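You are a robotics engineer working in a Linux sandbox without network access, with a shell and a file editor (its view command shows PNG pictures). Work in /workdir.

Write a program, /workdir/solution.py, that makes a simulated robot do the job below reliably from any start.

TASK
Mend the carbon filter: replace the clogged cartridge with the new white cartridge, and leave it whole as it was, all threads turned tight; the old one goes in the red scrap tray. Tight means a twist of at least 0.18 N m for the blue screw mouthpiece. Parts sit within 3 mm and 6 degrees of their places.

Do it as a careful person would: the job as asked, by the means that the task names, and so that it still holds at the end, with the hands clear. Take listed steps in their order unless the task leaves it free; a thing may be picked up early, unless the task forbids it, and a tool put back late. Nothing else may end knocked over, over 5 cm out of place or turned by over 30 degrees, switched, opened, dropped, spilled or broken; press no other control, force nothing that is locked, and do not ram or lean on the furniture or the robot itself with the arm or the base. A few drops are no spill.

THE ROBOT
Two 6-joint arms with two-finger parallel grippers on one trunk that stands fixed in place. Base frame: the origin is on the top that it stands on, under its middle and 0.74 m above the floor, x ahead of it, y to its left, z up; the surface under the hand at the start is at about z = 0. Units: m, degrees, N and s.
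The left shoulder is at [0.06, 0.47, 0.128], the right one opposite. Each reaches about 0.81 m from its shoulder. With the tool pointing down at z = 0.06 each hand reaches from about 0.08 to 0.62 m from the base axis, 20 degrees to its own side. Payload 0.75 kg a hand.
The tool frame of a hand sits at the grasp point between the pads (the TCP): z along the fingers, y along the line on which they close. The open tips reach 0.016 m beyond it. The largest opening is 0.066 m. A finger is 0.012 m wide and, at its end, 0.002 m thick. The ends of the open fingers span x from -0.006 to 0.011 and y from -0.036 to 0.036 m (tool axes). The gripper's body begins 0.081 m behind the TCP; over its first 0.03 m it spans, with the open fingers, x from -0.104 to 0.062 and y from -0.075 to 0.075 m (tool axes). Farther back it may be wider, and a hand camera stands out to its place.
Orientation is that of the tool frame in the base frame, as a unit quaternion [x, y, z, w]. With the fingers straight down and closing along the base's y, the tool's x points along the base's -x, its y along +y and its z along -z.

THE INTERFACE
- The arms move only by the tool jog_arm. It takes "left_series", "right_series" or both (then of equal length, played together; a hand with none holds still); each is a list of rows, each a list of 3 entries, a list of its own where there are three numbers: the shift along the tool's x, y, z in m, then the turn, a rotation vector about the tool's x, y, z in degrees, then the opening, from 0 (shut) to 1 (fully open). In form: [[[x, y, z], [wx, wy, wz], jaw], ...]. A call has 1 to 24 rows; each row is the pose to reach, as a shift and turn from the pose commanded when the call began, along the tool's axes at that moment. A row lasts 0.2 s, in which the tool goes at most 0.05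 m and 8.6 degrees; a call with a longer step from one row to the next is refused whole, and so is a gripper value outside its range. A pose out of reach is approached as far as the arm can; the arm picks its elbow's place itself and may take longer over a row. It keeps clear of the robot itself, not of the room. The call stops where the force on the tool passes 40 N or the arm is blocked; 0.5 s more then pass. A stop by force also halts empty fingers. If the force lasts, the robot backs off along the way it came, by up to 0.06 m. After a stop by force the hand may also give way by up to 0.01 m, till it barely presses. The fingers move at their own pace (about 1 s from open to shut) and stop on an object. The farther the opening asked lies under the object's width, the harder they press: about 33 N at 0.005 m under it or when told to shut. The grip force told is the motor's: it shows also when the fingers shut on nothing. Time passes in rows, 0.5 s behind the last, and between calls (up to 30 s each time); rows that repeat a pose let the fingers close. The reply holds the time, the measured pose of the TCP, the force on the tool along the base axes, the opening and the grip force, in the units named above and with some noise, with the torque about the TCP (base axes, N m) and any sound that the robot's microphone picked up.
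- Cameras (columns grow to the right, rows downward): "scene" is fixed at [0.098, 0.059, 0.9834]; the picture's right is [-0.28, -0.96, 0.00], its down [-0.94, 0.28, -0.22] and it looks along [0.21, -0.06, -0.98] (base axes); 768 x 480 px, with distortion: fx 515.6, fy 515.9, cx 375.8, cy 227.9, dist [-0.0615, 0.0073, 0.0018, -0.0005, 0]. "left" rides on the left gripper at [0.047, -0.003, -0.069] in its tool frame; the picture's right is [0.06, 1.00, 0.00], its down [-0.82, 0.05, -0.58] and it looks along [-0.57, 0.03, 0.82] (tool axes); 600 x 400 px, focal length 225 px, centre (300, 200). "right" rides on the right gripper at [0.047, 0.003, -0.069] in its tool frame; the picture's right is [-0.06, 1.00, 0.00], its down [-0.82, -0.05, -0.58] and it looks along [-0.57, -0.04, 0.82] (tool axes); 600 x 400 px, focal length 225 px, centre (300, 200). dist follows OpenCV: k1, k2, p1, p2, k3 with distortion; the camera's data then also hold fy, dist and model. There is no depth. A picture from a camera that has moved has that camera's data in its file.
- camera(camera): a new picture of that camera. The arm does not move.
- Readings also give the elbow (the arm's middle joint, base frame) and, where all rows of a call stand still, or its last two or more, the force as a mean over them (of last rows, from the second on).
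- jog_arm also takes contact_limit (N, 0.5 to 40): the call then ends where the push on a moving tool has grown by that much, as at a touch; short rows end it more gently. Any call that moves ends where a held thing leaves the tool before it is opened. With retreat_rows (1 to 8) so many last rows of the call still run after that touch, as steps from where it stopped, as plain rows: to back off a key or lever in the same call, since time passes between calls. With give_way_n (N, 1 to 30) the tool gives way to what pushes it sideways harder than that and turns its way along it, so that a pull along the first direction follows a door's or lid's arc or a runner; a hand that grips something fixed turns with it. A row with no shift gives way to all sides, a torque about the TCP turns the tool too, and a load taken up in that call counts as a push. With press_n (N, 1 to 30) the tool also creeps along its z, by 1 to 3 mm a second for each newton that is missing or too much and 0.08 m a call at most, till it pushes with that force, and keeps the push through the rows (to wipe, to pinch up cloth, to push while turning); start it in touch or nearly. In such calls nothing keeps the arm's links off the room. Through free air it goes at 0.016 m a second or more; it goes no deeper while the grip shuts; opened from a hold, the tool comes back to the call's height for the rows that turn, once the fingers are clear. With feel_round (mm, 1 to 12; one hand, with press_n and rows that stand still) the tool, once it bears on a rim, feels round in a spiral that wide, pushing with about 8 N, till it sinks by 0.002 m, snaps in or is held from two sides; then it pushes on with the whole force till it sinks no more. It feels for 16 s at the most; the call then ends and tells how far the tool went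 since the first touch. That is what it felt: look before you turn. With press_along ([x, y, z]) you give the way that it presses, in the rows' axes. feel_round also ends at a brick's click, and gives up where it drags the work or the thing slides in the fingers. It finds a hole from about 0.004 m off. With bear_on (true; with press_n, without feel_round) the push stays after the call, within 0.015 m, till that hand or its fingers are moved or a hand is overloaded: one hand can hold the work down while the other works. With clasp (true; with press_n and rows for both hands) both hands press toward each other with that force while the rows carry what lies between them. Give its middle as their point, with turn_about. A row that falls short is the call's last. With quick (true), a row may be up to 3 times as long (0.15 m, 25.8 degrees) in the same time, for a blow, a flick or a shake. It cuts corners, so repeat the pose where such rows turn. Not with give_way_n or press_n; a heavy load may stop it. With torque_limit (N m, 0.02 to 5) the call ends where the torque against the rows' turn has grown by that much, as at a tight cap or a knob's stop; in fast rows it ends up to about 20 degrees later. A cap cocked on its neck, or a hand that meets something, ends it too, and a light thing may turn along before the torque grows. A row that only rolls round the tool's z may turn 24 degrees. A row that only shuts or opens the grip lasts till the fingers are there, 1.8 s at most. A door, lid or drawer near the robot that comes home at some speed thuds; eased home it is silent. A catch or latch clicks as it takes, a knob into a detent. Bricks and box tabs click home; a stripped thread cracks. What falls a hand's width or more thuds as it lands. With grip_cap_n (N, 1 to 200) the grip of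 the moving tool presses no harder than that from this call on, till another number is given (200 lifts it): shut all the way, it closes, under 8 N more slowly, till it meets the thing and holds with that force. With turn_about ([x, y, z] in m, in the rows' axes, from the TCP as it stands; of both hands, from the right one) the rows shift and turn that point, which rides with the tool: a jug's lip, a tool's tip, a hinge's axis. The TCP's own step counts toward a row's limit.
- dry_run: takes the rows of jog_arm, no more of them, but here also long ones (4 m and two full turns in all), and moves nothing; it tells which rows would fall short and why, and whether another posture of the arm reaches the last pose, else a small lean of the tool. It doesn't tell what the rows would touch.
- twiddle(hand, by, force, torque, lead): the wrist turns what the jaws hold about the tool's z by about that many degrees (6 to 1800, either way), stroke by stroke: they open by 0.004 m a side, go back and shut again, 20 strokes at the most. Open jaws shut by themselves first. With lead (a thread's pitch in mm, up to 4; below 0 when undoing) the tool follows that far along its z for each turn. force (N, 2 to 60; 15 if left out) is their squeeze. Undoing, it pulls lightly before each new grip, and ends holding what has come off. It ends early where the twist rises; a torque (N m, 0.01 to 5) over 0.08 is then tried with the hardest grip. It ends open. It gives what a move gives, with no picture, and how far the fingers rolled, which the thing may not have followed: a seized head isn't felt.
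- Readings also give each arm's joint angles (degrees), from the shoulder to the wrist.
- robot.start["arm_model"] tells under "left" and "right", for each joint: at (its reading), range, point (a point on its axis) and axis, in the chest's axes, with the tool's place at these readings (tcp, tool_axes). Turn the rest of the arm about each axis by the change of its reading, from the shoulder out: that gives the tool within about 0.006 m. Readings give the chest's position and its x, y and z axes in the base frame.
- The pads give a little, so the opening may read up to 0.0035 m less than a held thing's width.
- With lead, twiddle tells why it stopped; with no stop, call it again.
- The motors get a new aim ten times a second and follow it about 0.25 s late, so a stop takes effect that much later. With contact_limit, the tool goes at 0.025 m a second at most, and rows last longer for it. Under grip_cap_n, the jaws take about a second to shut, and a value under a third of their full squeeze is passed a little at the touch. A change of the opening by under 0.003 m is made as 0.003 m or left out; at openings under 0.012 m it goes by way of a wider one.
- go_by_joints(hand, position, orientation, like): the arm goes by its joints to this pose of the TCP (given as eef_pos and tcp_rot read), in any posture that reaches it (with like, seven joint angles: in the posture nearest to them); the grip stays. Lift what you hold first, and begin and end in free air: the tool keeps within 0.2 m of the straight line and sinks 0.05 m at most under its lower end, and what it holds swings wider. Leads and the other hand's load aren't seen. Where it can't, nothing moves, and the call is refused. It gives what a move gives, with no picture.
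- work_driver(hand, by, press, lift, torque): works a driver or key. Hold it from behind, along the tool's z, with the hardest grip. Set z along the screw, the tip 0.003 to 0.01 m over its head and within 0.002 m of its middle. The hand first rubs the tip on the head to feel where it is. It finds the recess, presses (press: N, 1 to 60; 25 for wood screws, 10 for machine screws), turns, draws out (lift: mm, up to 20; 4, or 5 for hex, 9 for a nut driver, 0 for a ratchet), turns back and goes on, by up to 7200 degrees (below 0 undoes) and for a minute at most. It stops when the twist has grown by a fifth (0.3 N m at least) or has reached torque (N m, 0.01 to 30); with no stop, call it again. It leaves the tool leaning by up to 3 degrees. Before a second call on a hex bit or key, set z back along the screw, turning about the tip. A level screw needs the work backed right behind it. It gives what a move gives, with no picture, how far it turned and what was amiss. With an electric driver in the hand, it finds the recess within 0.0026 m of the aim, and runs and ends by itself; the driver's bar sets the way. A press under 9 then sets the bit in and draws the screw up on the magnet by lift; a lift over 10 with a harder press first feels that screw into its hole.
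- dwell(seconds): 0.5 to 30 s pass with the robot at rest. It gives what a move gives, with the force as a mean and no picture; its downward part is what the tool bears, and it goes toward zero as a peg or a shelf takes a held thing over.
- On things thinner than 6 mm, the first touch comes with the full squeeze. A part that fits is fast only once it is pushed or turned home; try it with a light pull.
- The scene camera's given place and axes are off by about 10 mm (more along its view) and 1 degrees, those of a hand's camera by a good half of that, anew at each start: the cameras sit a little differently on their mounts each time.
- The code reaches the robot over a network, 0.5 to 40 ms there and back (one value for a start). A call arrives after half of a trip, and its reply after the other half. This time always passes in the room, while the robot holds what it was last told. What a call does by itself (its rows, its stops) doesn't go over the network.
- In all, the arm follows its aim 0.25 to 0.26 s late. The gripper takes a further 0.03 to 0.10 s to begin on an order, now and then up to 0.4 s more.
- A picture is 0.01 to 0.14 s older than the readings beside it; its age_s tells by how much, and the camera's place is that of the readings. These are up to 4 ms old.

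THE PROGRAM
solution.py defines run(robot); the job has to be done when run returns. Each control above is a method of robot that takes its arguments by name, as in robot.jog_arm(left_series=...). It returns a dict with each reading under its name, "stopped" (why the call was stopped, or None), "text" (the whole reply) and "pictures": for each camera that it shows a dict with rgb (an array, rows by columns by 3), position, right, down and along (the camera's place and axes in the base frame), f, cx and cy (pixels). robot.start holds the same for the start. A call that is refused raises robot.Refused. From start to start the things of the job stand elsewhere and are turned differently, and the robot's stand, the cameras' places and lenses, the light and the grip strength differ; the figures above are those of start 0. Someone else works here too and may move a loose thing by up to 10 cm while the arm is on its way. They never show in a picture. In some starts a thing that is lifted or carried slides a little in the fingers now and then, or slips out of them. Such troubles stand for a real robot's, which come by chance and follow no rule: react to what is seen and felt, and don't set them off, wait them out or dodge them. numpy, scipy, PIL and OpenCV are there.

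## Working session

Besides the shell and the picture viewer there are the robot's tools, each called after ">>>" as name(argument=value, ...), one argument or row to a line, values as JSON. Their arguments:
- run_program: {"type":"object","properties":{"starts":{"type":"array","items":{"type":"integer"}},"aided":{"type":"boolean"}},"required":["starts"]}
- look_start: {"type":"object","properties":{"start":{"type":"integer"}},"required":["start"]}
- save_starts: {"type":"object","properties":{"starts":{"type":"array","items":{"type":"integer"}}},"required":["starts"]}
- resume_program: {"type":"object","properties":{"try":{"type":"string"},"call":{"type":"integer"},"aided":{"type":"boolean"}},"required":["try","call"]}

Start 0 reads:
time: 0.0
left_eef_pos: [0.3069, 0.1775, 0.3036]
left_tcp_rot: [0.0, 1.0, 0.005, -0.004]
left_wrist_force: [-0.5, 0.4, 0.3]
left_torque: [-0.01, -0.02, 0.04]
left_grip_width: 0.066
left_grasp_force: 0.0
left_joint angles: [49.8, 7.5, 0.0, 66.0, 0.1, 107.3, 49.8]
left_elbow: [0.1229, 0.3948, 0.418]
right_eef_pos: [0.3419, -0.0935, 0.2653]
right_tcp_rot: [-0.001, 1.0, -0.005, -0.004]
right_wrist_force: [0.6, 0.8, 0.1]
right_torque: [-0.08, -0.01, -0.03]
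right_grip_width: 0.066
right_grasp_force: 0.1
right_joint angles: [53.2, 27.0, 0.0, 44.2, 0.0, 109.7, 53.1]
right_elbow: [0.1741, -0.3191, 0.3681]
chest position: [-0.0, -0.0, 0.1281]
chest axes: [[1.0, 0.0004, 0.0], [-0.0004, 1.0, 0.0], [0.0, 0.0, 1.0]]
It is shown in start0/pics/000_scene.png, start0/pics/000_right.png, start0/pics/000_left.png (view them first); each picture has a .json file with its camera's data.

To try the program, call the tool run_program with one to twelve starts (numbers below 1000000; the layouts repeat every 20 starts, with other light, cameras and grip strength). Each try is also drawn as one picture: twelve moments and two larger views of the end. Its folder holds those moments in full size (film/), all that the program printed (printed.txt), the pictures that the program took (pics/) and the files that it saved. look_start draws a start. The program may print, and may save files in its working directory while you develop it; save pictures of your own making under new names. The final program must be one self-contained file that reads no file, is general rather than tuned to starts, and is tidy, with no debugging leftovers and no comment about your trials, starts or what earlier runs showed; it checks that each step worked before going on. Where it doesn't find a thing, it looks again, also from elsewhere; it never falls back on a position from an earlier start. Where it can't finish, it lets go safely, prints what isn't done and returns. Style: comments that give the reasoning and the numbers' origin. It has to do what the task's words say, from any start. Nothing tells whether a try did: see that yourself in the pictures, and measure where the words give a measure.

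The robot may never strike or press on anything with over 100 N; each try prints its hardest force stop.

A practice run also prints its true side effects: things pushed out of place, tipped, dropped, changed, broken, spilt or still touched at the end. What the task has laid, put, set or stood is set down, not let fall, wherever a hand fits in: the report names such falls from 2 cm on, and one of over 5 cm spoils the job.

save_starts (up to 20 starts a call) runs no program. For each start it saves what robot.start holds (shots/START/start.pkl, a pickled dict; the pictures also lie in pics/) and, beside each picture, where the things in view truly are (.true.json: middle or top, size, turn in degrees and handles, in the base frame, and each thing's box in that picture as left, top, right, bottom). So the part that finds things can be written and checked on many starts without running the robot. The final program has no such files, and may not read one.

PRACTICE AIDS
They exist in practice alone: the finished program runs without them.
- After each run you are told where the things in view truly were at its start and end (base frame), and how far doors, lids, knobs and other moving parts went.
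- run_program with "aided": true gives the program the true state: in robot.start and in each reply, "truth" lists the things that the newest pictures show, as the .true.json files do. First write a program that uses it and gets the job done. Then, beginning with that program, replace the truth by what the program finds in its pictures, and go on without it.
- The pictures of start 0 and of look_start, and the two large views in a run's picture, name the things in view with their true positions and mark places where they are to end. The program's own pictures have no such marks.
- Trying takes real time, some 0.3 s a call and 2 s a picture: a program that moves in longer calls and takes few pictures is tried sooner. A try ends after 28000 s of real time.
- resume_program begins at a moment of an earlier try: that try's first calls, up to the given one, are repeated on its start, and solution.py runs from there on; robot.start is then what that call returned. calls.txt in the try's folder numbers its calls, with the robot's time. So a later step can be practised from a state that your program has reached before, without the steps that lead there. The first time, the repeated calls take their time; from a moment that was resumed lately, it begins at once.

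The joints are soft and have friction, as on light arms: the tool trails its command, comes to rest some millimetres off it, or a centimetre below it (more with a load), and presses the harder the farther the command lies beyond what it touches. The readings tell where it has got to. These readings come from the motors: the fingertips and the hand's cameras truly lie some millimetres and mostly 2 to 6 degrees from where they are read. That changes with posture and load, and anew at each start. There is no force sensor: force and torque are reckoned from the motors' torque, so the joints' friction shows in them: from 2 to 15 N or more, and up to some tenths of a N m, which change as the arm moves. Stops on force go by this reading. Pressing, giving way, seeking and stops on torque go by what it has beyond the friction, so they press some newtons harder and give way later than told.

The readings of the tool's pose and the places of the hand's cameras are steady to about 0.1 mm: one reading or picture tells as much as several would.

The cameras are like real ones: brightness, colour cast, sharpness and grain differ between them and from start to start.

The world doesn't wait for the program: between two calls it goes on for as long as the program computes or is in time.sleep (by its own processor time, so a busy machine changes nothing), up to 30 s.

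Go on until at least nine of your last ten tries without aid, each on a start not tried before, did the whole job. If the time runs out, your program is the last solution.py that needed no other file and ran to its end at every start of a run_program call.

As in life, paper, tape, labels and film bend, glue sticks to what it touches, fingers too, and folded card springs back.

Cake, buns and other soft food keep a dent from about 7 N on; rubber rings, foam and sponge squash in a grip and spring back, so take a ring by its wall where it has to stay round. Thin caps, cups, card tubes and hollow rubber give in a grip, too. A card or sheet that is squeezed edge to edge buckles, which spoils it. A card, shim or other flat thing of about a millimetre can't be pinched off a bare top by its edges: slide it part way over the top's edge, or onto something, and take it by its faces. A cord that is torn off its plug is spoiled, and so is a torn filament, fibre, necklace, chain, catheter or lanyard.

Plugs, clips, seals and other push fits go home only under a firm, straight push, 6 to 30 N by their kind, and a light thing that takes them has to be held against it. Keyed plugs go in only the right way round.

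```bash
cd /workdir; ls -laR . | head -50; cat start0/pics/*.json; nproc; free -g; python3 -c "import cv2, numpy, scipy; print(cv2.__version__, numpy.__version__, scipy.__version__)"
```

```text
.:
total 16
drwxr-xr-x  4 agent agent 4096 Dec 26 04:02 .
drwxr-xr-x 22 root  root  4096 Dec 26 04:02 ..
drwxr-xr-x  2 agent agent 4096 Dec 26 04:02 pics
drwxr-xr-x  3 agent agent 4096 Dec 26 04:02 start0

./pics:
total 8
drwxr-xr-x 2 agent agent 4096 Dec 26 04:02 .
drwxr-xr-x 4 agent agent 4096 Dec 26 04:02 ..

./start0:
total 12
drwxr-xr-x 3 agent agent 4096 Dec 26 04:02 .
drwxr-xr-x 4 agent agent 4096 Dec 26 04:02 ..
drwxr-xr-x 2 agent agent 4096 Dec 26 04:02 pics

./start0/pics:
total 1184
drwxr-xr-x 2 agent agent   4096 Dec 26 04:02 .
drwxr-xr-x 3 agent agent   4096 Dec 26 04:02 ..
-rw-r--r-- 1 agent agent    198 Jan  1  1970 000_left.json
-rw-r--r-- 1 agent agent 340527 Jan  1  1970 000_left.png
-rw-r--r-- 1 agent agent    201 Jan  1  1970 000_right.json
-rw-r--r-- 1 agent agent 341053 Jan  1  1970 000_right.png
-rw-r--r-- 1 agent agent    276 Jan  1  1970 000_scene.json
-rw-r--r-- 1 agent agent 500670 Jan  1  1970 000_scene.png
{"position": [0.2601, 0.1734, 0.3723], "right": [-0.0591, 0.9982, 0.0084], "down": [0.8217, 0.0439, 0.5682], "along": [0.5667, 0.0405, -0.8228], "f": 225.4, "cx": 300.0, "cy": 200.0, "age_s": 0.094}{"position": [0.2949, -0.0906, 0.3349], "right": [0.0585, 0.9982, -0.0128], "down": [0.8219, -0.0408, 0.5682], "along": [0.5666, -0.0438, -0.8228], "f": 225.4, "cx": 300.0, "cy": 200.0, "age_s": 0.085}{"position": [0.098, 0.059, 0.9834], "right": [-0.2828, -0.9592, 0.0], "down": [-0.9363, 0.2761, -0.2171], "along": [0.2082, -0.0614, -0.9761], "f": 515.6, "cx": 375.8, "cy": 227.9, "fy": 515.9, "dist": [-0.0615, 0.0073, 0.0018, -0.0005, 0], "model": "radial",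 "age_s": 0.111}2
               total        used        free      shared  buff/cache   available
Mem:               3           0           3           0           0           3
Swap:              0           0           0
4.12.0 2.3.5 1.16.1
```

View /workdir/start0/pics/000_scene.png

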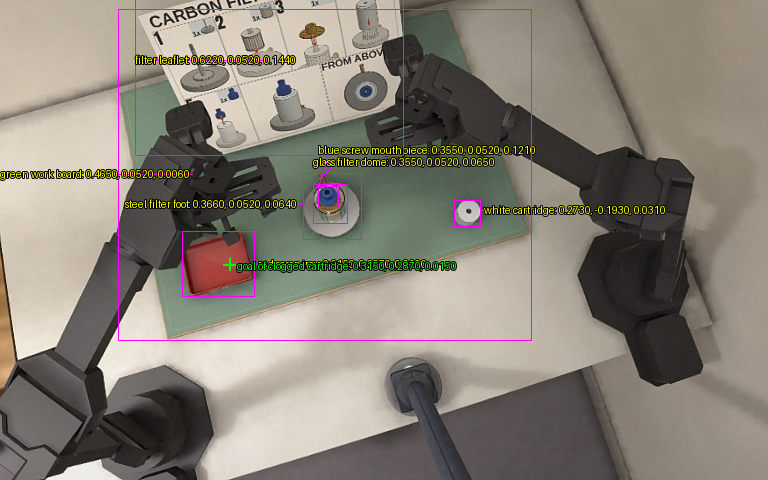

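View /workdir/start0/pics/000_right.png

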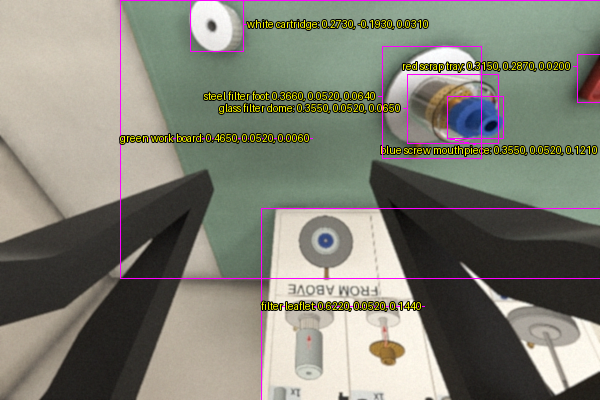

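View /workdir/start0/pics/000_left.png

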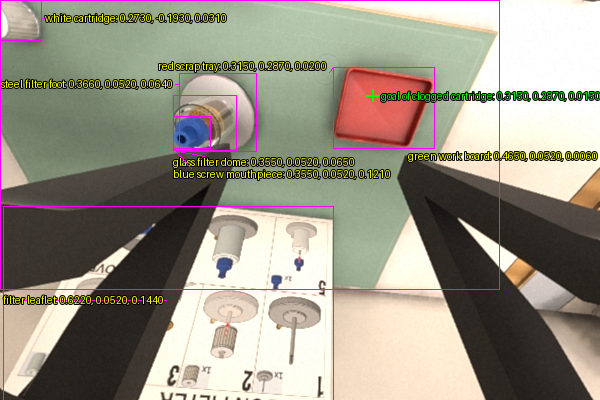

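>>> save_starts(
  starts=[0,1,2,3,4,5,6,7,8,9,10,11,12,13,14,15,16,17,18,19],
)

```text
shots/0: start.pkl, pics/000_scene.true.json, pics/000_right.true.json, pics/000_left.true.json
shots/1: start.pkl, pics/000_scene.true.json, pics/000_right.true.json, pics/000_left.true.json
shots/2: start.pkl, pics/000_scene.true.json, pics/000_right.true.json, pics/000_left.true.json
shots/3: start.pkl, pics/000_scene.true.json, pics/000_right.true.json, pics/000_left.true.json
shots/4: start.pkl, pics/000_scene.true.json, pics/000_right.true.json, pics/000_left.true.json
shots/5: start.pkl, pics/000_scene.true.json, pics/000_right.true.json, pics/000_left.true.json
shots/6: start.pkl, pics/000_scene.true.json, pics/000_right.true.json, pics/000_left.true.json
shots/7: start.pkl, pics/000_scene.true.json, pics/000_right.true.json, pics/000_left.true.json
shots/8: start.pkl, pics/000_scene.true.json, pics/000_right.true.json, pics/000_left.true.json
shots/9: start.pkl, pics/000_scene.true.json, pics/000_right.true.json, pics/000_left.true.json
shots/10: start.pkl, pics/000_scene.true.json, pics/000_right.true.json, pics/000_left.true.json
shots/11: start.pkl, pics/000_scene.true.json, pics/000_right.true.json, pics/000_left.true.json
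shots/12: start.pkl, pics/000_scene.true.json, pics/000_right.true.json, pics/000_left.true.json
shots/13: start.pkl, pics/000_scene.true.json, pics/000_right.true.json, pics/000_left.true.json
shots/14: start.pkl, pics/000_scene.true.json, pics/000_right.true.json, pics/000_left.true.json
shots/15: start.pkl, pics/000_scene.true.json, pics/000_right.true.json, pics/000_left.true.json
shots/16: start.pkl, pics/000_scene.true.json, pics/000_right.true.json, pics/000_left.true.json
shots/17: start.pkl, pics/000_scene.true.json, pics/000_right.true.json, pics/000_left.true.json
shots/18: start.pkl, pics/000_scene.true.json, pics/000_right.true.json, pics/000_left.true.json
shots/19: start.pkl, pics/000_scene.true.json, pics/000_right.true.json, pics/000_left.true.json
```

```bash
cd /workdir; ls shots/0 shots/0/pics; python3 -m json.tool shots/0/pics/000_scene.true.json | tr -d ' \n' ; echo; python3 -c "
import pickle
d=pickle.load(open('shots/0/start.pkl','rb'))
for k,v in d.items():
    if k!='pictures': print(k, v)
    else:
        for c,p in v.items(): print(c, {a:(b if a!='rgb' else b.shape) for a,b in p.items()})
"
```

```text
shots/0:
pics
start.pkl

shots/0/pics:
000_left.json
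000_left.png
000_left.true.json
000_right.json
000_right.png
000_right.true.json
000_scene.json
000_scene.png
000_scene.true.json
{"time_s":0.0,"things":[{"name":"whitecartridge","centre":[0.273,-0.193,0.031],"size":[0.042,0.042,0.04],"yaw":171.0,"tilt":0,"foot_top_z":[0.011,0.051],"box":[454,200,480,226]},{"name":"glassfilterdome","centre":[0.355,0.052,0.065],"size":[0.058,0.056,0.076],"yaw":-90.0,"tilt":0,"foot_top_z":[0.027,0.103],"box":[313,184,347,223]},{"name":"bluescrewmouthpiece","centre":[0.355,0.052,0.121],"size":[0.032,0.03,0.036],"yaw":-90.0,"tilt":0,"foot_top_z":[0.103,0.139],"box":[318,186,338,207]},{"name":"scrap","top":[0.315,0.287,0.015],"size":[0.114,0.089],"yaw":-90.0},{"name":"steelfilterfoot","centre":[0.366,0.052,0.064],"size":[0.11,0.13,0.105],"yaw":-90.0,"tilt":0,"foot_top_z":[0.011,0.116],"box":[303,173,361,239]},{"name":"redscraptray","centre":[0.315,0.287,0.02],"size":[0.12,0.095,0.018],"yaw":-90.0,"tilt":0,"foot_top_z":[0.011,0.029],"box":[182,231,254,296]},{"name":"greenworkboard","centre":[0.465,0.052,0.006],"size":[0.72,0.52,0.011],"yaw":-90.0,"tilt":0,"foot_top_z":[0.0,0.011],"box":[118,9,531,340]},{"name":"filterleaflet","centre":[0.622,0.052,0.144],"size":[0.42,0.193,0.265],"yaw":-90.0,"tilt":0,"foot_top_z":[0.011,0.276],"box":[135,-33,403,155]}]}
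stopped None
text time: 0.0
left_eef_pos: [0.3069, 0.1775, 0.3036]
left_tcp_rot: [0.0, 1.0, 0.005, -0.004]
left_wrist_force: [-0.5, 0.4, 0.3]
left_torque: [-0.01, -0.02, 0.04]
left_grip_width: 0.066
left_grasp_force: 0.0
left_joint angles: [49.8, 7.5, 0.0, 66.0, 0.1, 107.3, 49.8]
left_elbow: [0.1229, 0.3948, 0.418]
right_eef_pos: [0.3419, -0.0935, 0.2653]
right_tcp_rot: [-0.001, 1.0, -0.005, -0.004]
right_wrist_force: [0.6, 0.8, 0.1]
right_torque: [-0.08, -0.01, -0.03]
right_grip_width: 0.066
right_grasp_force: 0.1
right_joint angles: [53.2, 27.0, 0.0, 44.2, 0.0, 109.7, 53.1]
right_elbow: [0.1741, -0.3191, 0.3681]
chest position: [-0.0, -0.0, 0.1281]
chest axes: [[1.0, 0.0004, 0.0], [-0.0004, 1.0, 0.0], [0.0, 0.0, 1.0]]
time 0.0
left_eef_pos [0.3069, 0.1775, 0.3036]
left_tcp_rot [0.0, 1.0, 0.005, -0.004]
left_wrist_force [-0.5, 0.4, 0.3]
left_torque [-0.01, -0.02, 0.04]
left_grip_width 0.066
left_grasp_force 0.0
left_joint angles [49.8, 7.5, 0.0, 66.0, 0.1, 107.3, 49.8]
left_elbow [0.1229, 0.3948, 0.418]
right_eef_pos [0.3419, -0.0935, 0.2653]
right_tcp_rot [-0.001, 1.0, -0.005, -0.004]
right_wrist_force [0.6, 0.8, 0.1]
right_torque [-0.08, -0.01, -0.03]
right_grip_width 0.066
right_grasp_force 0.1
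right_joint angles [53.2, 27.0, 0.0, 44.2, 0.0, 109.7, 53.1]
right_elbow [0.1741, -0.3191, 0.3681]
chest position [-0.0, -0.0, 0.1281]
chest axes [[1.0, 0.0004, 0.0], [-0.0004, 1.0, 0.0], [0.0, 0.0, 1.0]]
scene {'position': array([0.098 , 0.059 , 0.9834]), 'right': array([-0.2828, -0.9592,  0.    ]), 'down': array([-0.9363,  0.2761, -0.2171]), 'along': array([ 0.2082, -0.0614, -0.9761]), 'f': 515.6, 'cx': 375.8, 'cy': 227.9, 'fy': 515.9, 'dist': array([-0.0615,  0.0073,  0.0018, -0.0005,  0.    ]), 'model': 'radial', 'age_s': 0.111, 'rgb': (480, 768, 3)}
right {'position': array([ 0.2949, -0.0906,  0.3349]), 'right': array([ 0.0585,  0.9982, -0.0128]), 'down': array([ 0.8219, -0.0408,  0.5682]), 'along': array([ 0.5666, -0.0438, -0.8228]), 'f': 225.4, 'cx': 300.0, 'cy': 200.0, 'age_s': 0.085, 'rgb': (400, 600, 3)}
left {'position': array([0.2601, 0.1734, 0.3723]), 'right': array([-0.0591,  0.9982,  0.0084]), 'down': array([0.8217, 0.0439, 0.5682]), 'along': array([ 0.5667,  0.0405, -0.8228]), 'f': 225.4, 'cx': 300.0, 'cy': 200.0, 'age_s': 0.094, 'rgb': (400, 600, 3)}
arm_model {'left': {'at': [49.82, 7.45, 0.0, 65.98, 0.08, 107.3, 49.77], 'range': [[-175.0, 175.0], [-104.0, 70.0], [0.0, 0.0], [2.0, 178.0], [-175.0, 175.0], [-105.0, 126.0], [-175.0, 175.0]], 'point': [[0.06, 0.47, -0.048], [0.06, 0.47, 0.0], [0.06, 0.47, 0.0], [0.1232, 0.3952, 0.2898], [0.2469, 0.2487, 0.3468], [0.3087, 0.1755, 0.3753], [0.3077, 0.1764, 0.2706]], 'axis': [[0.0, 0.0, -1.0], [0.7641, 0.6451, 0.0], [0.0, 0.0, 0.0], [0.7641, 0.6451, 0.0], [-0.6184, 0.7323, -0.2852], [0.7643, 0.6448, -0.0013], [0.0092, -0.0089, 0.9999]], 'slides': [False, False, False, False, False, False, False], 'tcp': [0.3069, 0.1772, 0.1756], 'tool_axes': [[-1.0, 0.0005, 0.0085], [0.0006, 1.0, 0.0089], [-0.0084, 0.0089, -0.9999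]]}, 'right': {'at': [53.17, 26.98, 0.0, 44.18, 0.05, 109.67, 53.06], 'range': [[-175.0, 175.0], [-104.0, 70.0], [0.0, 0.0], [2.0, 178.0], [-175.0, 175.0], [-105.0, 126.0], [-175.0, 175.0]], 'point': [[0.06, -0.47, -0.048], [0.06, -0.47, 0.0], [0.06, -0.47, 0.0], [0.1734, -0.3186, 0.2404], [0.2869, -0.1671, 0.3049], [0.3436, -0.0913, 0.3372], [0.3426, -0.0925, 0.2325]], 'axis': [[0.0, 0.0, 1.0], [-0.8004, 0.5994, 0.0], [0.0, 0.0, 0.0], [-0.8004, 0.5994, 0.0], [0.5673, 0.7576, 0.3229], [-0.8006, 0.5992, 0.0008], [-0.0093, -0.0112, -0.9999]], 'slides': [False, False, False, False, False, False, False], 'tcp': [0.3418, -0.0935, 0.1375], 'tool_axes': [[-1.0, -0.0013, 0.0086], [-0.0014, 0.9999, -0.0112], [-0.0085, -0.0112, -0.9999]]}}
```

View /workdir/shots/0/pics/000_scene.png

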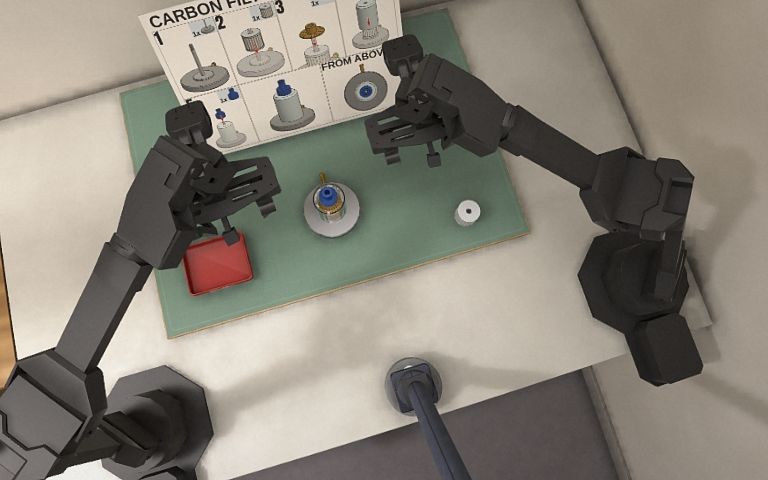

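```bash
cd /workdir; mkdir -p v; python3 -c "
import cv2, numpy as np, json
ims=[cv2.resize(cv2.imread(f'shots/{i}/pics/000_scene.png'),(512,320),interpolation=cv2.INTER_AREA) for i in range(20)]
cv2.imwrite('v/all_a.png',np.vstack([np.hstack(ims[r*3:r*3+3]) for r in range(4)]))
cv2.imwrite('v/all_b.png',np.vstack([np.hstack((ims[12:]+ims[:1])[r*3:r*3+3]) for r in range(3)]))
im=cv2.imread('shots/0/pics/000_scene.png')
cv2.imwrite('v/leaf.png',cv2.resize(im[0:250,130:410],None,fx=4,fy=4,interpolation=cv2.INTER_CUBIC))
for i in range(20):
    print('--',i)
    seen={}
    for c in ['scene','left','right']:
        for t in json.load(open(f'shots/{i}/pics/000_{c}.true.json'))['things']:
            seen[t['name']]=t
    for n,t in seen.items(): print('  ',n,t.get('centre',t.get('top')),t['size'],t['yaw'],t.get('foot_top_z'))
"
```

```text
-- 0
   white cartridge [0.273, -0.193, 0.031] [0.042, 0.042, 0.04] 171.0 [0.011, 0.051]
   glass filter dome [0.355, 0.052, 0.065] [0.058, 0.056, 0.076] -90.0 [0.027, 0.103]
   blue screw mouthpiece [0.355, 0.052, 0.121] [0.032, 0.03, 0.036] -90.0 [0.103, 0.139]
   scrap [0.315, 0.287, 0.015] [0.114, 0.089] -90.0 None
   steel filter foot [0.366, 0.052, 0.064] [0.11, 0.13, 0.105] -90.0 [0.011, 0.116]
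   red scrap tray [0.315, 0.287, 0.02] [0.12, 0.095, 0.018] -90.0 [0.011, 0.029]
   green work board [0.465, 0.052, 0.006] [0.72, 0.52, 0.011] -90.0 [0.0, 0.011]
   filter leaflet [0.622, 0.052, 0.144] [0.42, 0.193, 0.265] -90.0 [0.011, 0.276]
-- 1
   white cartridge [0.228, -0.262, 0.031] [0.042, 0.042, 0.04] -54.0 [0.011, 0.051]
   glass filter dome [0.255, 0.002, 0.065] [0.058, 0.056, 0.076] -90.0 [0.027, 0.103]
   blue screw mouthpiece [0.255, 0.002, 0.121] [0.032, 0.03, 0.036] -90.0 [0.103, 0.139]
   scrap [0.215, 0.237, 0.015] [0.114, 0.089] -90.0 None
   filter leaflet [0.522, 0.002, 0.144] [0.42, 0.193, 0.265] -90.0 [0.011, 0.276]
   steel filter foot [0.266, 0.002, 0.064] [0.11, 0.13, 0.105] -90.0 [0.011, 0.116]
   green work board [0.365, 0.002, 0.006] [0.72, 0.52, 0.011] -90.0 [0.0, 0.011]
   red scrap tray [0.215, 0.237, 0.02] [0.12, 0.095, 0.018] -90.0 [0.011, 0.029]
-- 2
   white cartridge [0.253, -0.219, 0.031] [0.042, 0.042, 0.04] -56.0 [0.011, 0.051]
   glass filter dome [0.255, 0.002, 0.065] [0.058, 0.056, 0.076] -90.0 [0.027, 0.103]
   blue screw mouthpiece [0.255, 0.002, 0.121] [0.032, 0.03, 0.036] -90.0 [0.103, 0.139]
   scrap [0.215, 0.237, 0.015] [0.114, 0.089] -90.0 None
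   filter leaflet [0.522, 0.002, 0.144] [0.42, 0.193, 0.265] -90.0 [0.011, 0.276]
   steel filter foot [0.266, 0.002, 0.064] [0.11, 0.13, 0.105] -90.0 [0.011, 0.116]
   red scrap tray [0.215, 0.237, 0.02] [0.12, 0.095, 0.018] -90.0 [0.011, 0.029]
   green work board [0.365, 0.002, 0.006] [0.72, 0.52, 0.011] -90.0 [0.0, 0.011]
-- 3
   white cartridge [0.344, -0.114, 0.031] [0.042, 0.042, 0.04] -152.0 [0.011, 0.051]
   glass filter dome [0.305, 0.052, 0.065] [0.058, 0.056, 0.076] -90.0 [0.027, 0.103]
   blue screw mouthpiece [0.305, 0.052, 0.121] [0.032, 0.03, 0.036] -90.0 [0.103, 0.139]
   scrap [0.265, 0.287, 0.015] [0.114, 0.089] -90.0 None
   steel filter foot [0.316, 0.052, 0.064] [0.11, 0.13, 0.105] -90.0 [0.011, 0.116]
   red scrap tray [0.265, 0.287, 0.02] [0.12, 0.095, 0.018] -90.0 [0.011, 0.029]
   green work board [0.415, 0.052, 0.006] [0.72, 0.52, 0.011] -90.0 [0.0, 0.011]
   filter leaflet [0.572, 0.052, 0.144] [0.42, 0.193, 0.265] -90.0 [0.011, 0.276]
-- 4
   white cartridge [0.25, -0.306, 0.031] [0.042, 0.042, 0.04] 14.0 [0.011, 0.051]
   glass filter dome [0.305, -0.048, 0.065] [0.058, 0.056, 0.076] -90.0 [0.027, 0.103]
   blue screw mouthpiece [0.305, -0.048, 0.121] [0.032, 0.03, 0.036] -90.0 [0.103, 0.139]
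   scrap [0.265, 0.187, 0.015] [0.114, 0.089] -90.0 None
   steel filter foot [0.316, -0.048, 0.064] [0.11, 0.13, 0.105] -90.0 [0.011, 0.116]
   red scrap tray [0.265, 0.187, 0.02] [0.12, 0.095, 0.018] -90.0 [0.011, 0.029]
   green work board [0.415, -0.048, 0.006] [0.72, 0.52, 0.011] -90.0 [0.0, 0.011]
   filter leaflet [0.572, -0.048, 0.144] [0.42, 0.193, 0.265] -90.0 [0.011, 0.276]
-- 5
   white cartridge [0.269, -0.242, 0.031] [0.042, 0.042, 0.04] -90.0 [0.011, 0.051]
   glass filter dome [0.305, 0.052, 0.065] [0.058, 0.056, 0.076] -90.0 [0.027, 0.103]
   blue screw mouthpiece [0.305, 0.052, 0.121] [0.032, 0.03, 0.036] -90.0 [0.103, 0.139]
   scrap [0.265, 0.287, 0.015] [0.114, 0.089] -90.0 None
   red scrap tray [0.265, 0.287, 0.02] [0.12, 0.095, 0.018] -90.0 [0.011, 0.029]
   steel filter foot [0.316, 0.052, 0.064] [0.11, 0.13, 0.105] -90.0 [0.011, 0.116]
   green work board [0.415, 0.052, 0.006] [0.72, 0.52, 0.011] -90.0 [0.0, 0.011]
   filter leaflet [0.572, 0.052, 0.144] [0.42, 0.193, 0.265] -90.0 [0.011, 0.276]
-- 6
   white cartridge [0.242, -0.232, 0.031] [0.042, 0.042, 0.04] -81.0 [0.011, 0.051]
   glass filter dome [0.305, -0.048, 0.065] [0.058, 0.056, 0.076] -90.0 [0.027, 0.103]
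   blue screw mouthpiece [0.305, -0.048, 0.121] [0.032, 0.03, 0.036] -90.0 [0.103, 0.139]
   scrap [0.265, 0.187, 0.015] [0.114, 0.089] -90.0 None
   red scrap tray [0.265, 0.187, 0.02] [0.12, 0.095, 0.018] -90.0 [0.011, 0.029]
   steel filter foot [0.316, -0.048, 0.064] [0.11, 0.13, 0.105] -90.0 [0.011, 0.116]
   green work board [0.415, -0.048, 0.006] [0.72, 0.52, 0.011] -90.0 [0.0, 0.011]
   filter leaflet [0.572, -0.048, 0.144] [0.42, 0.193, 0.265] -90.0 [0.011, 0.276]
-- 7
   white cartridge [0.221, -0.285, 0.031] [0.042, 0.042, 0.04] 12.0 [0.011, 0.051]
   glass filter dome [0.255, 0.002, 0.065] [0.058, 0.056, 0.076] -90.0 [0.027, 0.103]
   blue screw mouthpiece [0.255, 0.002, 0.121] [0.032, 0.03, 0.036] -90.0 [0.103, 0.139]
   scrap [0.215, 0.237, 0.015] [0.114, 0.089] -90.0 None
   red scrap tray [0.215, 0.237, 0.02] [0.12, 0.095, 0.018] -90.0 [0.011, 0.029]
   steel filter foot [0.266, 0.002, 0.064] [0.11, 0.13, 0.105] -90.0 [0.011, 0.116]
   filter leaflet [0.522, 0.002, 0.144] [0.42, 0.193, 0.265] -90.0 [0.011, 0.276]
   green work board [0.365, 0.002, 0.006] [0.72, 0.52, 0.011] -90.0 [0.0, 0.011]
-- 8
   white cartridge [0.193, -0.253, 0.031] [0.042, 0.042, 0.04] -125.0 [0.011, 0.051]
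   glass filter dome [0.305, -0.048, 0.065] [0.058, 0.056, 0.076] -90.0 [0.027, 0.103]
   blue screw mouthpiece [0.305, -0.048, 0.121] [0.032, 0.03, 0.036] -90.0 [0.103, 0.139]
   scrap [0.265, 0.187, 0.015] [0.114, 0.089] -90.0 None
   steel filter foot [0.316, -0.048, 0.064] [0.11, 0.13, 0.105] -90.0 [0.011, 0.116]
   red scrap tray [0.265, 0.187, 0.02] [0.12, 0.095, 0.018] -90.0 [0.011, 0.029]
   green work board [0.415, -0.048, 0.006] [0.72, 0.52, 0.011] -90.0 [0.0, 0.011]
   filter leaflet [0.572, -0.048, 0.144] [0.42, 0.193, 0.265] -90.0 [0.011, 0.276]
-- 9
   white cartridge [0.142, -0.22, 0.031] [0.042, 0.042, 0.04] -33.0 [0.011, 0.051]
   glass filter dome [0.255, 0.002, 0.065] [0.058, 0.056, 0.076] -90.0 [0.027, 0.103]
   blue screw mouthpiece [0.255, 0.002, 0.121] [0.032, 0.03, 0.036] -90.0 [0.103, 0.139]
   scrap [0.215, 0.237, 0.015] [0.114, 0.089] -90.0 None
   filter leaflet [0.522, 0.002, 0.144] [0.42, 0.193, 0.265] -90.0 [0.011, 0.276]
   steel filter foot [0.266, 0.002, 0.064] [0.11, 0.13, 0.105] -90.0 [0.011, 0.116]
   green work board [0.365, 0.002, 0.006] [0.72, 0.52, 0.011] -90.0 [0.0, 0.011]
   red scrap tray [0.215, 0.237, 0.02] [0.12, 0.095, 0.018] -90.0 [0.011, 0.029]
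-- 10
   white cartridge [0.37, -0.15, 0.031] [0.042, 0.042, 0.04] 99.0 [0.011, 0.051]
   glass filter dome [0.355, 0.052, 0.065] [0.058, 0.056, 0.076] -90.0 [0.027, 0.103]
   blue screw mouthpiece [0.355, 0.052, 0.121] [0.032, 0.03, 0.036] -90.0 [0.103, 0.139]
   scrap [0.315, 0.287, 0.015] [0.114, 0.089] -90.0 None
   red scrap tray [0.315, 0.287, 0.02] [0.12, 0.095, 0.018] -90.0 [0.011, 0.029]
   steel filter foot [0.366, 0.052, 0.064] [0.11, 0.13, 0.105] -90.0 [0.011, 0.116]
   green work board [0.465, 0.052, 0.006] [0.72, 0.52, 0.011] -90.0 [0.0, 0.011]
   filter leaflet [0.622, 0.052, 0.144] [0.42, 0.193, 0.265] -90.0 [0.011, 0.276]
-- 11
   white cartridge [0.412, -0.191, 0.031] [0.042, 0.042, 0.04] 82.0 [0.011, 0.051]
   glass filter dome [0.355, 0.002, 0.065] [0.058, 0.056, 0.076] -90.0 [0.027, 0.103]
   blue screw mouthpiece [0.355, 0.002, 0.121] [0.032, 0.03, 0.036] -90.0 [0.103, 0.139]
   scrap [0.315, 0.237, 0.015] [0.114, 0.089] -90.0 None
   steel filter foot [0.366, 0.002, 0.064] [0.11, 0.13, 0.105] -90.0 [0.011, 0.116]
   red scrap tray [0.315, 0.237, 0.02] [0.12, 0.095, 0.018] -90.0 [0.011, 0.029]
   green work board [0.465, 0.002, 0.006] [0.72, 0.52, 0.011] -90.0 [0.0, 0.011]
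   filter leaflet [0.622, 0.002, 0.144] [0.42, 0.193, 0.265] -90.0 [0.011, 0.276]
-- 12
   white cartridge [0.143, -0.208, 0.031] [0.042, 0.042, 0.04] -71.0 [0.011, 0.051]
   glass filter dome [0.255, 0.002, 0.065] [0.058, 0.056, 0.076] -90.0 [0.027, 0.103]
   blue screw mouthpiece [0.255, 0.002, 0.121] [0.032, 0.03, 0.036] -90.0 [0.103, 0.139]
   scrap [0.215, 0.237, 0.015] [0.114, 0.089] -90.0 None
   filter leaflet [0.522, 0.002, 0.144] [0.42, 0.193, 0.265] -90.0 [0.011, 0.276]
   steel filter foot [0.266, 0.002, 0.064] [0.11, 0.13, 0.105] -90.0 [0.011, 0.116]
   green work board [0.365, 0.002, 0.006] [0.72, 0.52, 0.011] -90.0 [0.0, 0.011]
   red scrap tray [0.215, 0.237, 0.02] [0.12, 0.095, 0.018] -90.0 [0.011, 0.029]
-- 13
   white cartridge [0.127, -0.202, 0.031] [0.042, 0.042, 0.04] 10.0 [0.011, 0.051]
   glass filter dome [0.255, 0.002, 0.065] [0.058, 0.056, 0.076] -90.0 [0.027, 0.103]
   blue screw mouthpiece [0.255, 0.002, 0.121] [0.032, 0.03, 0.036] -90.0 [0.103, 0.139]
   scrap [0.215, 0.237, 0.015] [0.114, 0.089] -90.0 None
   red scrap tray [0.215, 0.237, 0.02] [0.12, 0.095, 0.018] -90.0 [0.011, 0.029]
   steel filter foot [0.266, 0.002, 0.064] [0.11, 0.13, 0.105] -90.0 [0.011, 0.116]
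   filter leaflet [0.522, 0.002, 0.144] [0.42, 0.193, 0.265] -90.0 [0.011, 0.276]
   green work board [0.365, 0.002, 0.006] [0.72, 0.52, 0.011] -90.0 [0.0, 0.011]
-- 14
   white cartridge [0.267, -0.275, 0.031] [0.042, 0.042, 0.04] -29.0 [0.011, 0.051]
   glass filter dome [0.355, -0.098, 0.065] [0.058, 0.056, 0.076] -90.0 [0.027, 0.103]
   blue screw mouthpiece [0.355, -0.098, 0.121] [0.032, 0.03, 0.036] -90.0 [0.103, 0.139]
   scrap [0.315, 0.137, 0.015] [0.114, 0.089] -90.0 None
   steel filter foot [0.366, -0.098, 0.064] [0.11, 0.13, 0.105] -90.0 [0.011, 0.116]
   red scrap tray [0.315, 0.137, 0.02] [0.12, 0.095, 0.018] -90.0 [0.011, 0.029]
   green work board [0.465, -0.098, 0.006] [0.72, 0.52, 0.011] -90.0 [0.0, 0.011]
   filter leaflet [0.622, -0.098, 0.144] [0.42, 0.193, 0.265] -90.0 [0.011, 0.276]
-- 15
   white cartridge [0.279, -0.201, 0.031] [0.042, 0.042, 0.04] 66.0 [0.011, 0.051]
   glass filter dome [0.305, -0.048, 0.065] [0.058, 0.056, 0.076] -90.0 [0.027, 0.103]
   blue screw mouthpiece [0.305, -0.048, 0.121] [0.032, 0.03, 0.036] -90.0 [0.103, 0.139]
   scrap [0.265, 0.187, 0.015] [0.114, 0.089] -90.0 None
   steel filter foot [0.316, -0.048, 0.064] [0.11, 0.13, 0.105] -90.0 [0.011, 0.116]
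   red scrap tray [0.265, 0.187, 0.02] [0.12, 0.095, 0.018] -90.0 [0.011, 0.029]
   green work board [0.415, -0.048, 0.006] [0.72, 0.52, 0.011] -90.0 [0.0, 0.011]
   filter leaflet [0.572, -0.048, 0.144] [0.42, 0.193, 0.265] -90.0 [0.011, 0.276]
-- 16
   white cartridge [0.185, -0.125, 0.031] [0.042, 0.042, 0.04] -34.0 [0.011, 0.051]
   glass filter dome [0.305, 0.052, 0.065] [0.058, 0.056, 0.076] -90.0 [0.027, 0.103]
   blue screw mouthpiece [0.305, 0.052, 0.121] [0.032, 0.03, 0.036] -90.0 [0.103, 0.139]
   scrap [0.265, 0.287, 0.015] [0.114, 0.089] -90.0 None
   steel filter foot [0.316, 0.052, 0.064] [0.11, 0.13, 0.105] -90.0 [0.011, 0.116]
   red scrap tray [0.265, 0.287, 0.02] [0.12, 0.095, 0.018] -90.0 [0.011, 0.029]
   green work board [0.415, 0.052, 0.006] [0.72, 0.52, 0.011] -90.0 [0.0, 0.011]
   filter leaflet [0.572, 0.052, 0.144] [0.42, 0.193, 0.265] -90.0 [0.011, 0.276]
-- 17
   white cartridge [0.321, -0.284, 0.031] [0.042, 0.042, 0.04] 95.0 [0.011, 0.051]
   glass filter dome [0.305, 0.002, 0.065] [0.058, 0.056, 0.076] -90.0 [0.027, 0.103]
   blue screw mouthpiece [0.305, 0.002, 0.121] [0.032, 0.03, 0.036] -90.0 [0.103, 0.139]
   scrap [0.265, 0.237, 0.015] [0.114, 0.089] -90.0 None
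   steel filter foot [0.316, 0.002, 0.064] [0.11, 0.13, 0.105] -90.0 [0.011, 0.116]
   green work board [0.415, 0.002, 0.006] [0.72, 0.52, 0.011] -90.0 [0.0, 0.011]
   red scrap tray [0.265, 0.237, 0.02] [0.12, 0.095, 0.018] -90.0 [0.011, 0.029]
   filter leaflet [0.572, 0.002, 0.144] [0.42, 0.193, 0.265] -90.0 [0.011, 0.276]
-- 18
   white cartridge [0.245, -0.18, 0.031] [0.042, 0.042, 0.04] 103.0 [0.011, 0.051]
   glass filter dome [0.305, 0.002, 0.065] [0.058, 0.056, 0.076] -90.0 [0.027, 0.103]
   blue screw mouthpiece [0.305, 0.002, 0.121] [0.032, 0.03, 0.036] -90.0 [0.103, 0.139]
   scrap [0.265, 0.237, 0.015] [0.114, 0.089] -90.0 None
   red scrap tray [0.265, 0.237, 0.02] [0.12, 0.095, 0.018] -90.0 [0.011, 0.029]
   steel filter foot [0.316, 0.002, 0.064] [0.11, 0.13, 0.105] -90.0 [0.011, 0.116]
   green work board [0.415, 0.002, 0.006] [0.72, 0.52, 0.011] -90.0 [0.0, 0.011]
   filter leaflet [0.572, 0.002, 0.144] [0.42, 0.193, 0.265] -90.0 [0.011, 0.276]
-- 19
   white cartridge [0.374, -0.102, 0.031] [0.042, 0.042, 0.04] 123.0 [0.011, 0.051]
   glass filter dome [0.305, 0.052, 0.065] [0.058, 0.056, 0.076] -90.0 [0.027, 0.103]
   blue screw mouthpiece [0.305, 0.052, 0.121] [0.032, 0.03, 0.036] -90.0 [0.103, 0.139]
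   scrap [0.265, 0.287, 0.015] [0.114, 0.089] -90.0 None
   steel filter foot [0.316, 0.052, 0.064] [0.11, 0.13, 0.105] -90.0 [0.011, 0.116]
   red scrap tray [0.265, 0.287, 0.02] [0.12, 0.095, 0.018] -90.0 [0.011, 0.029]
   green work board [0.415, 0.052, 0.006] [0.72, 0.52, 0.011] -90.0 [0.0, 0.011]
   filter leaflet [0.572, 0.052, 0.144] [0.42, 0.193, 0.265] -90.0 [0.011, 0.276]
```

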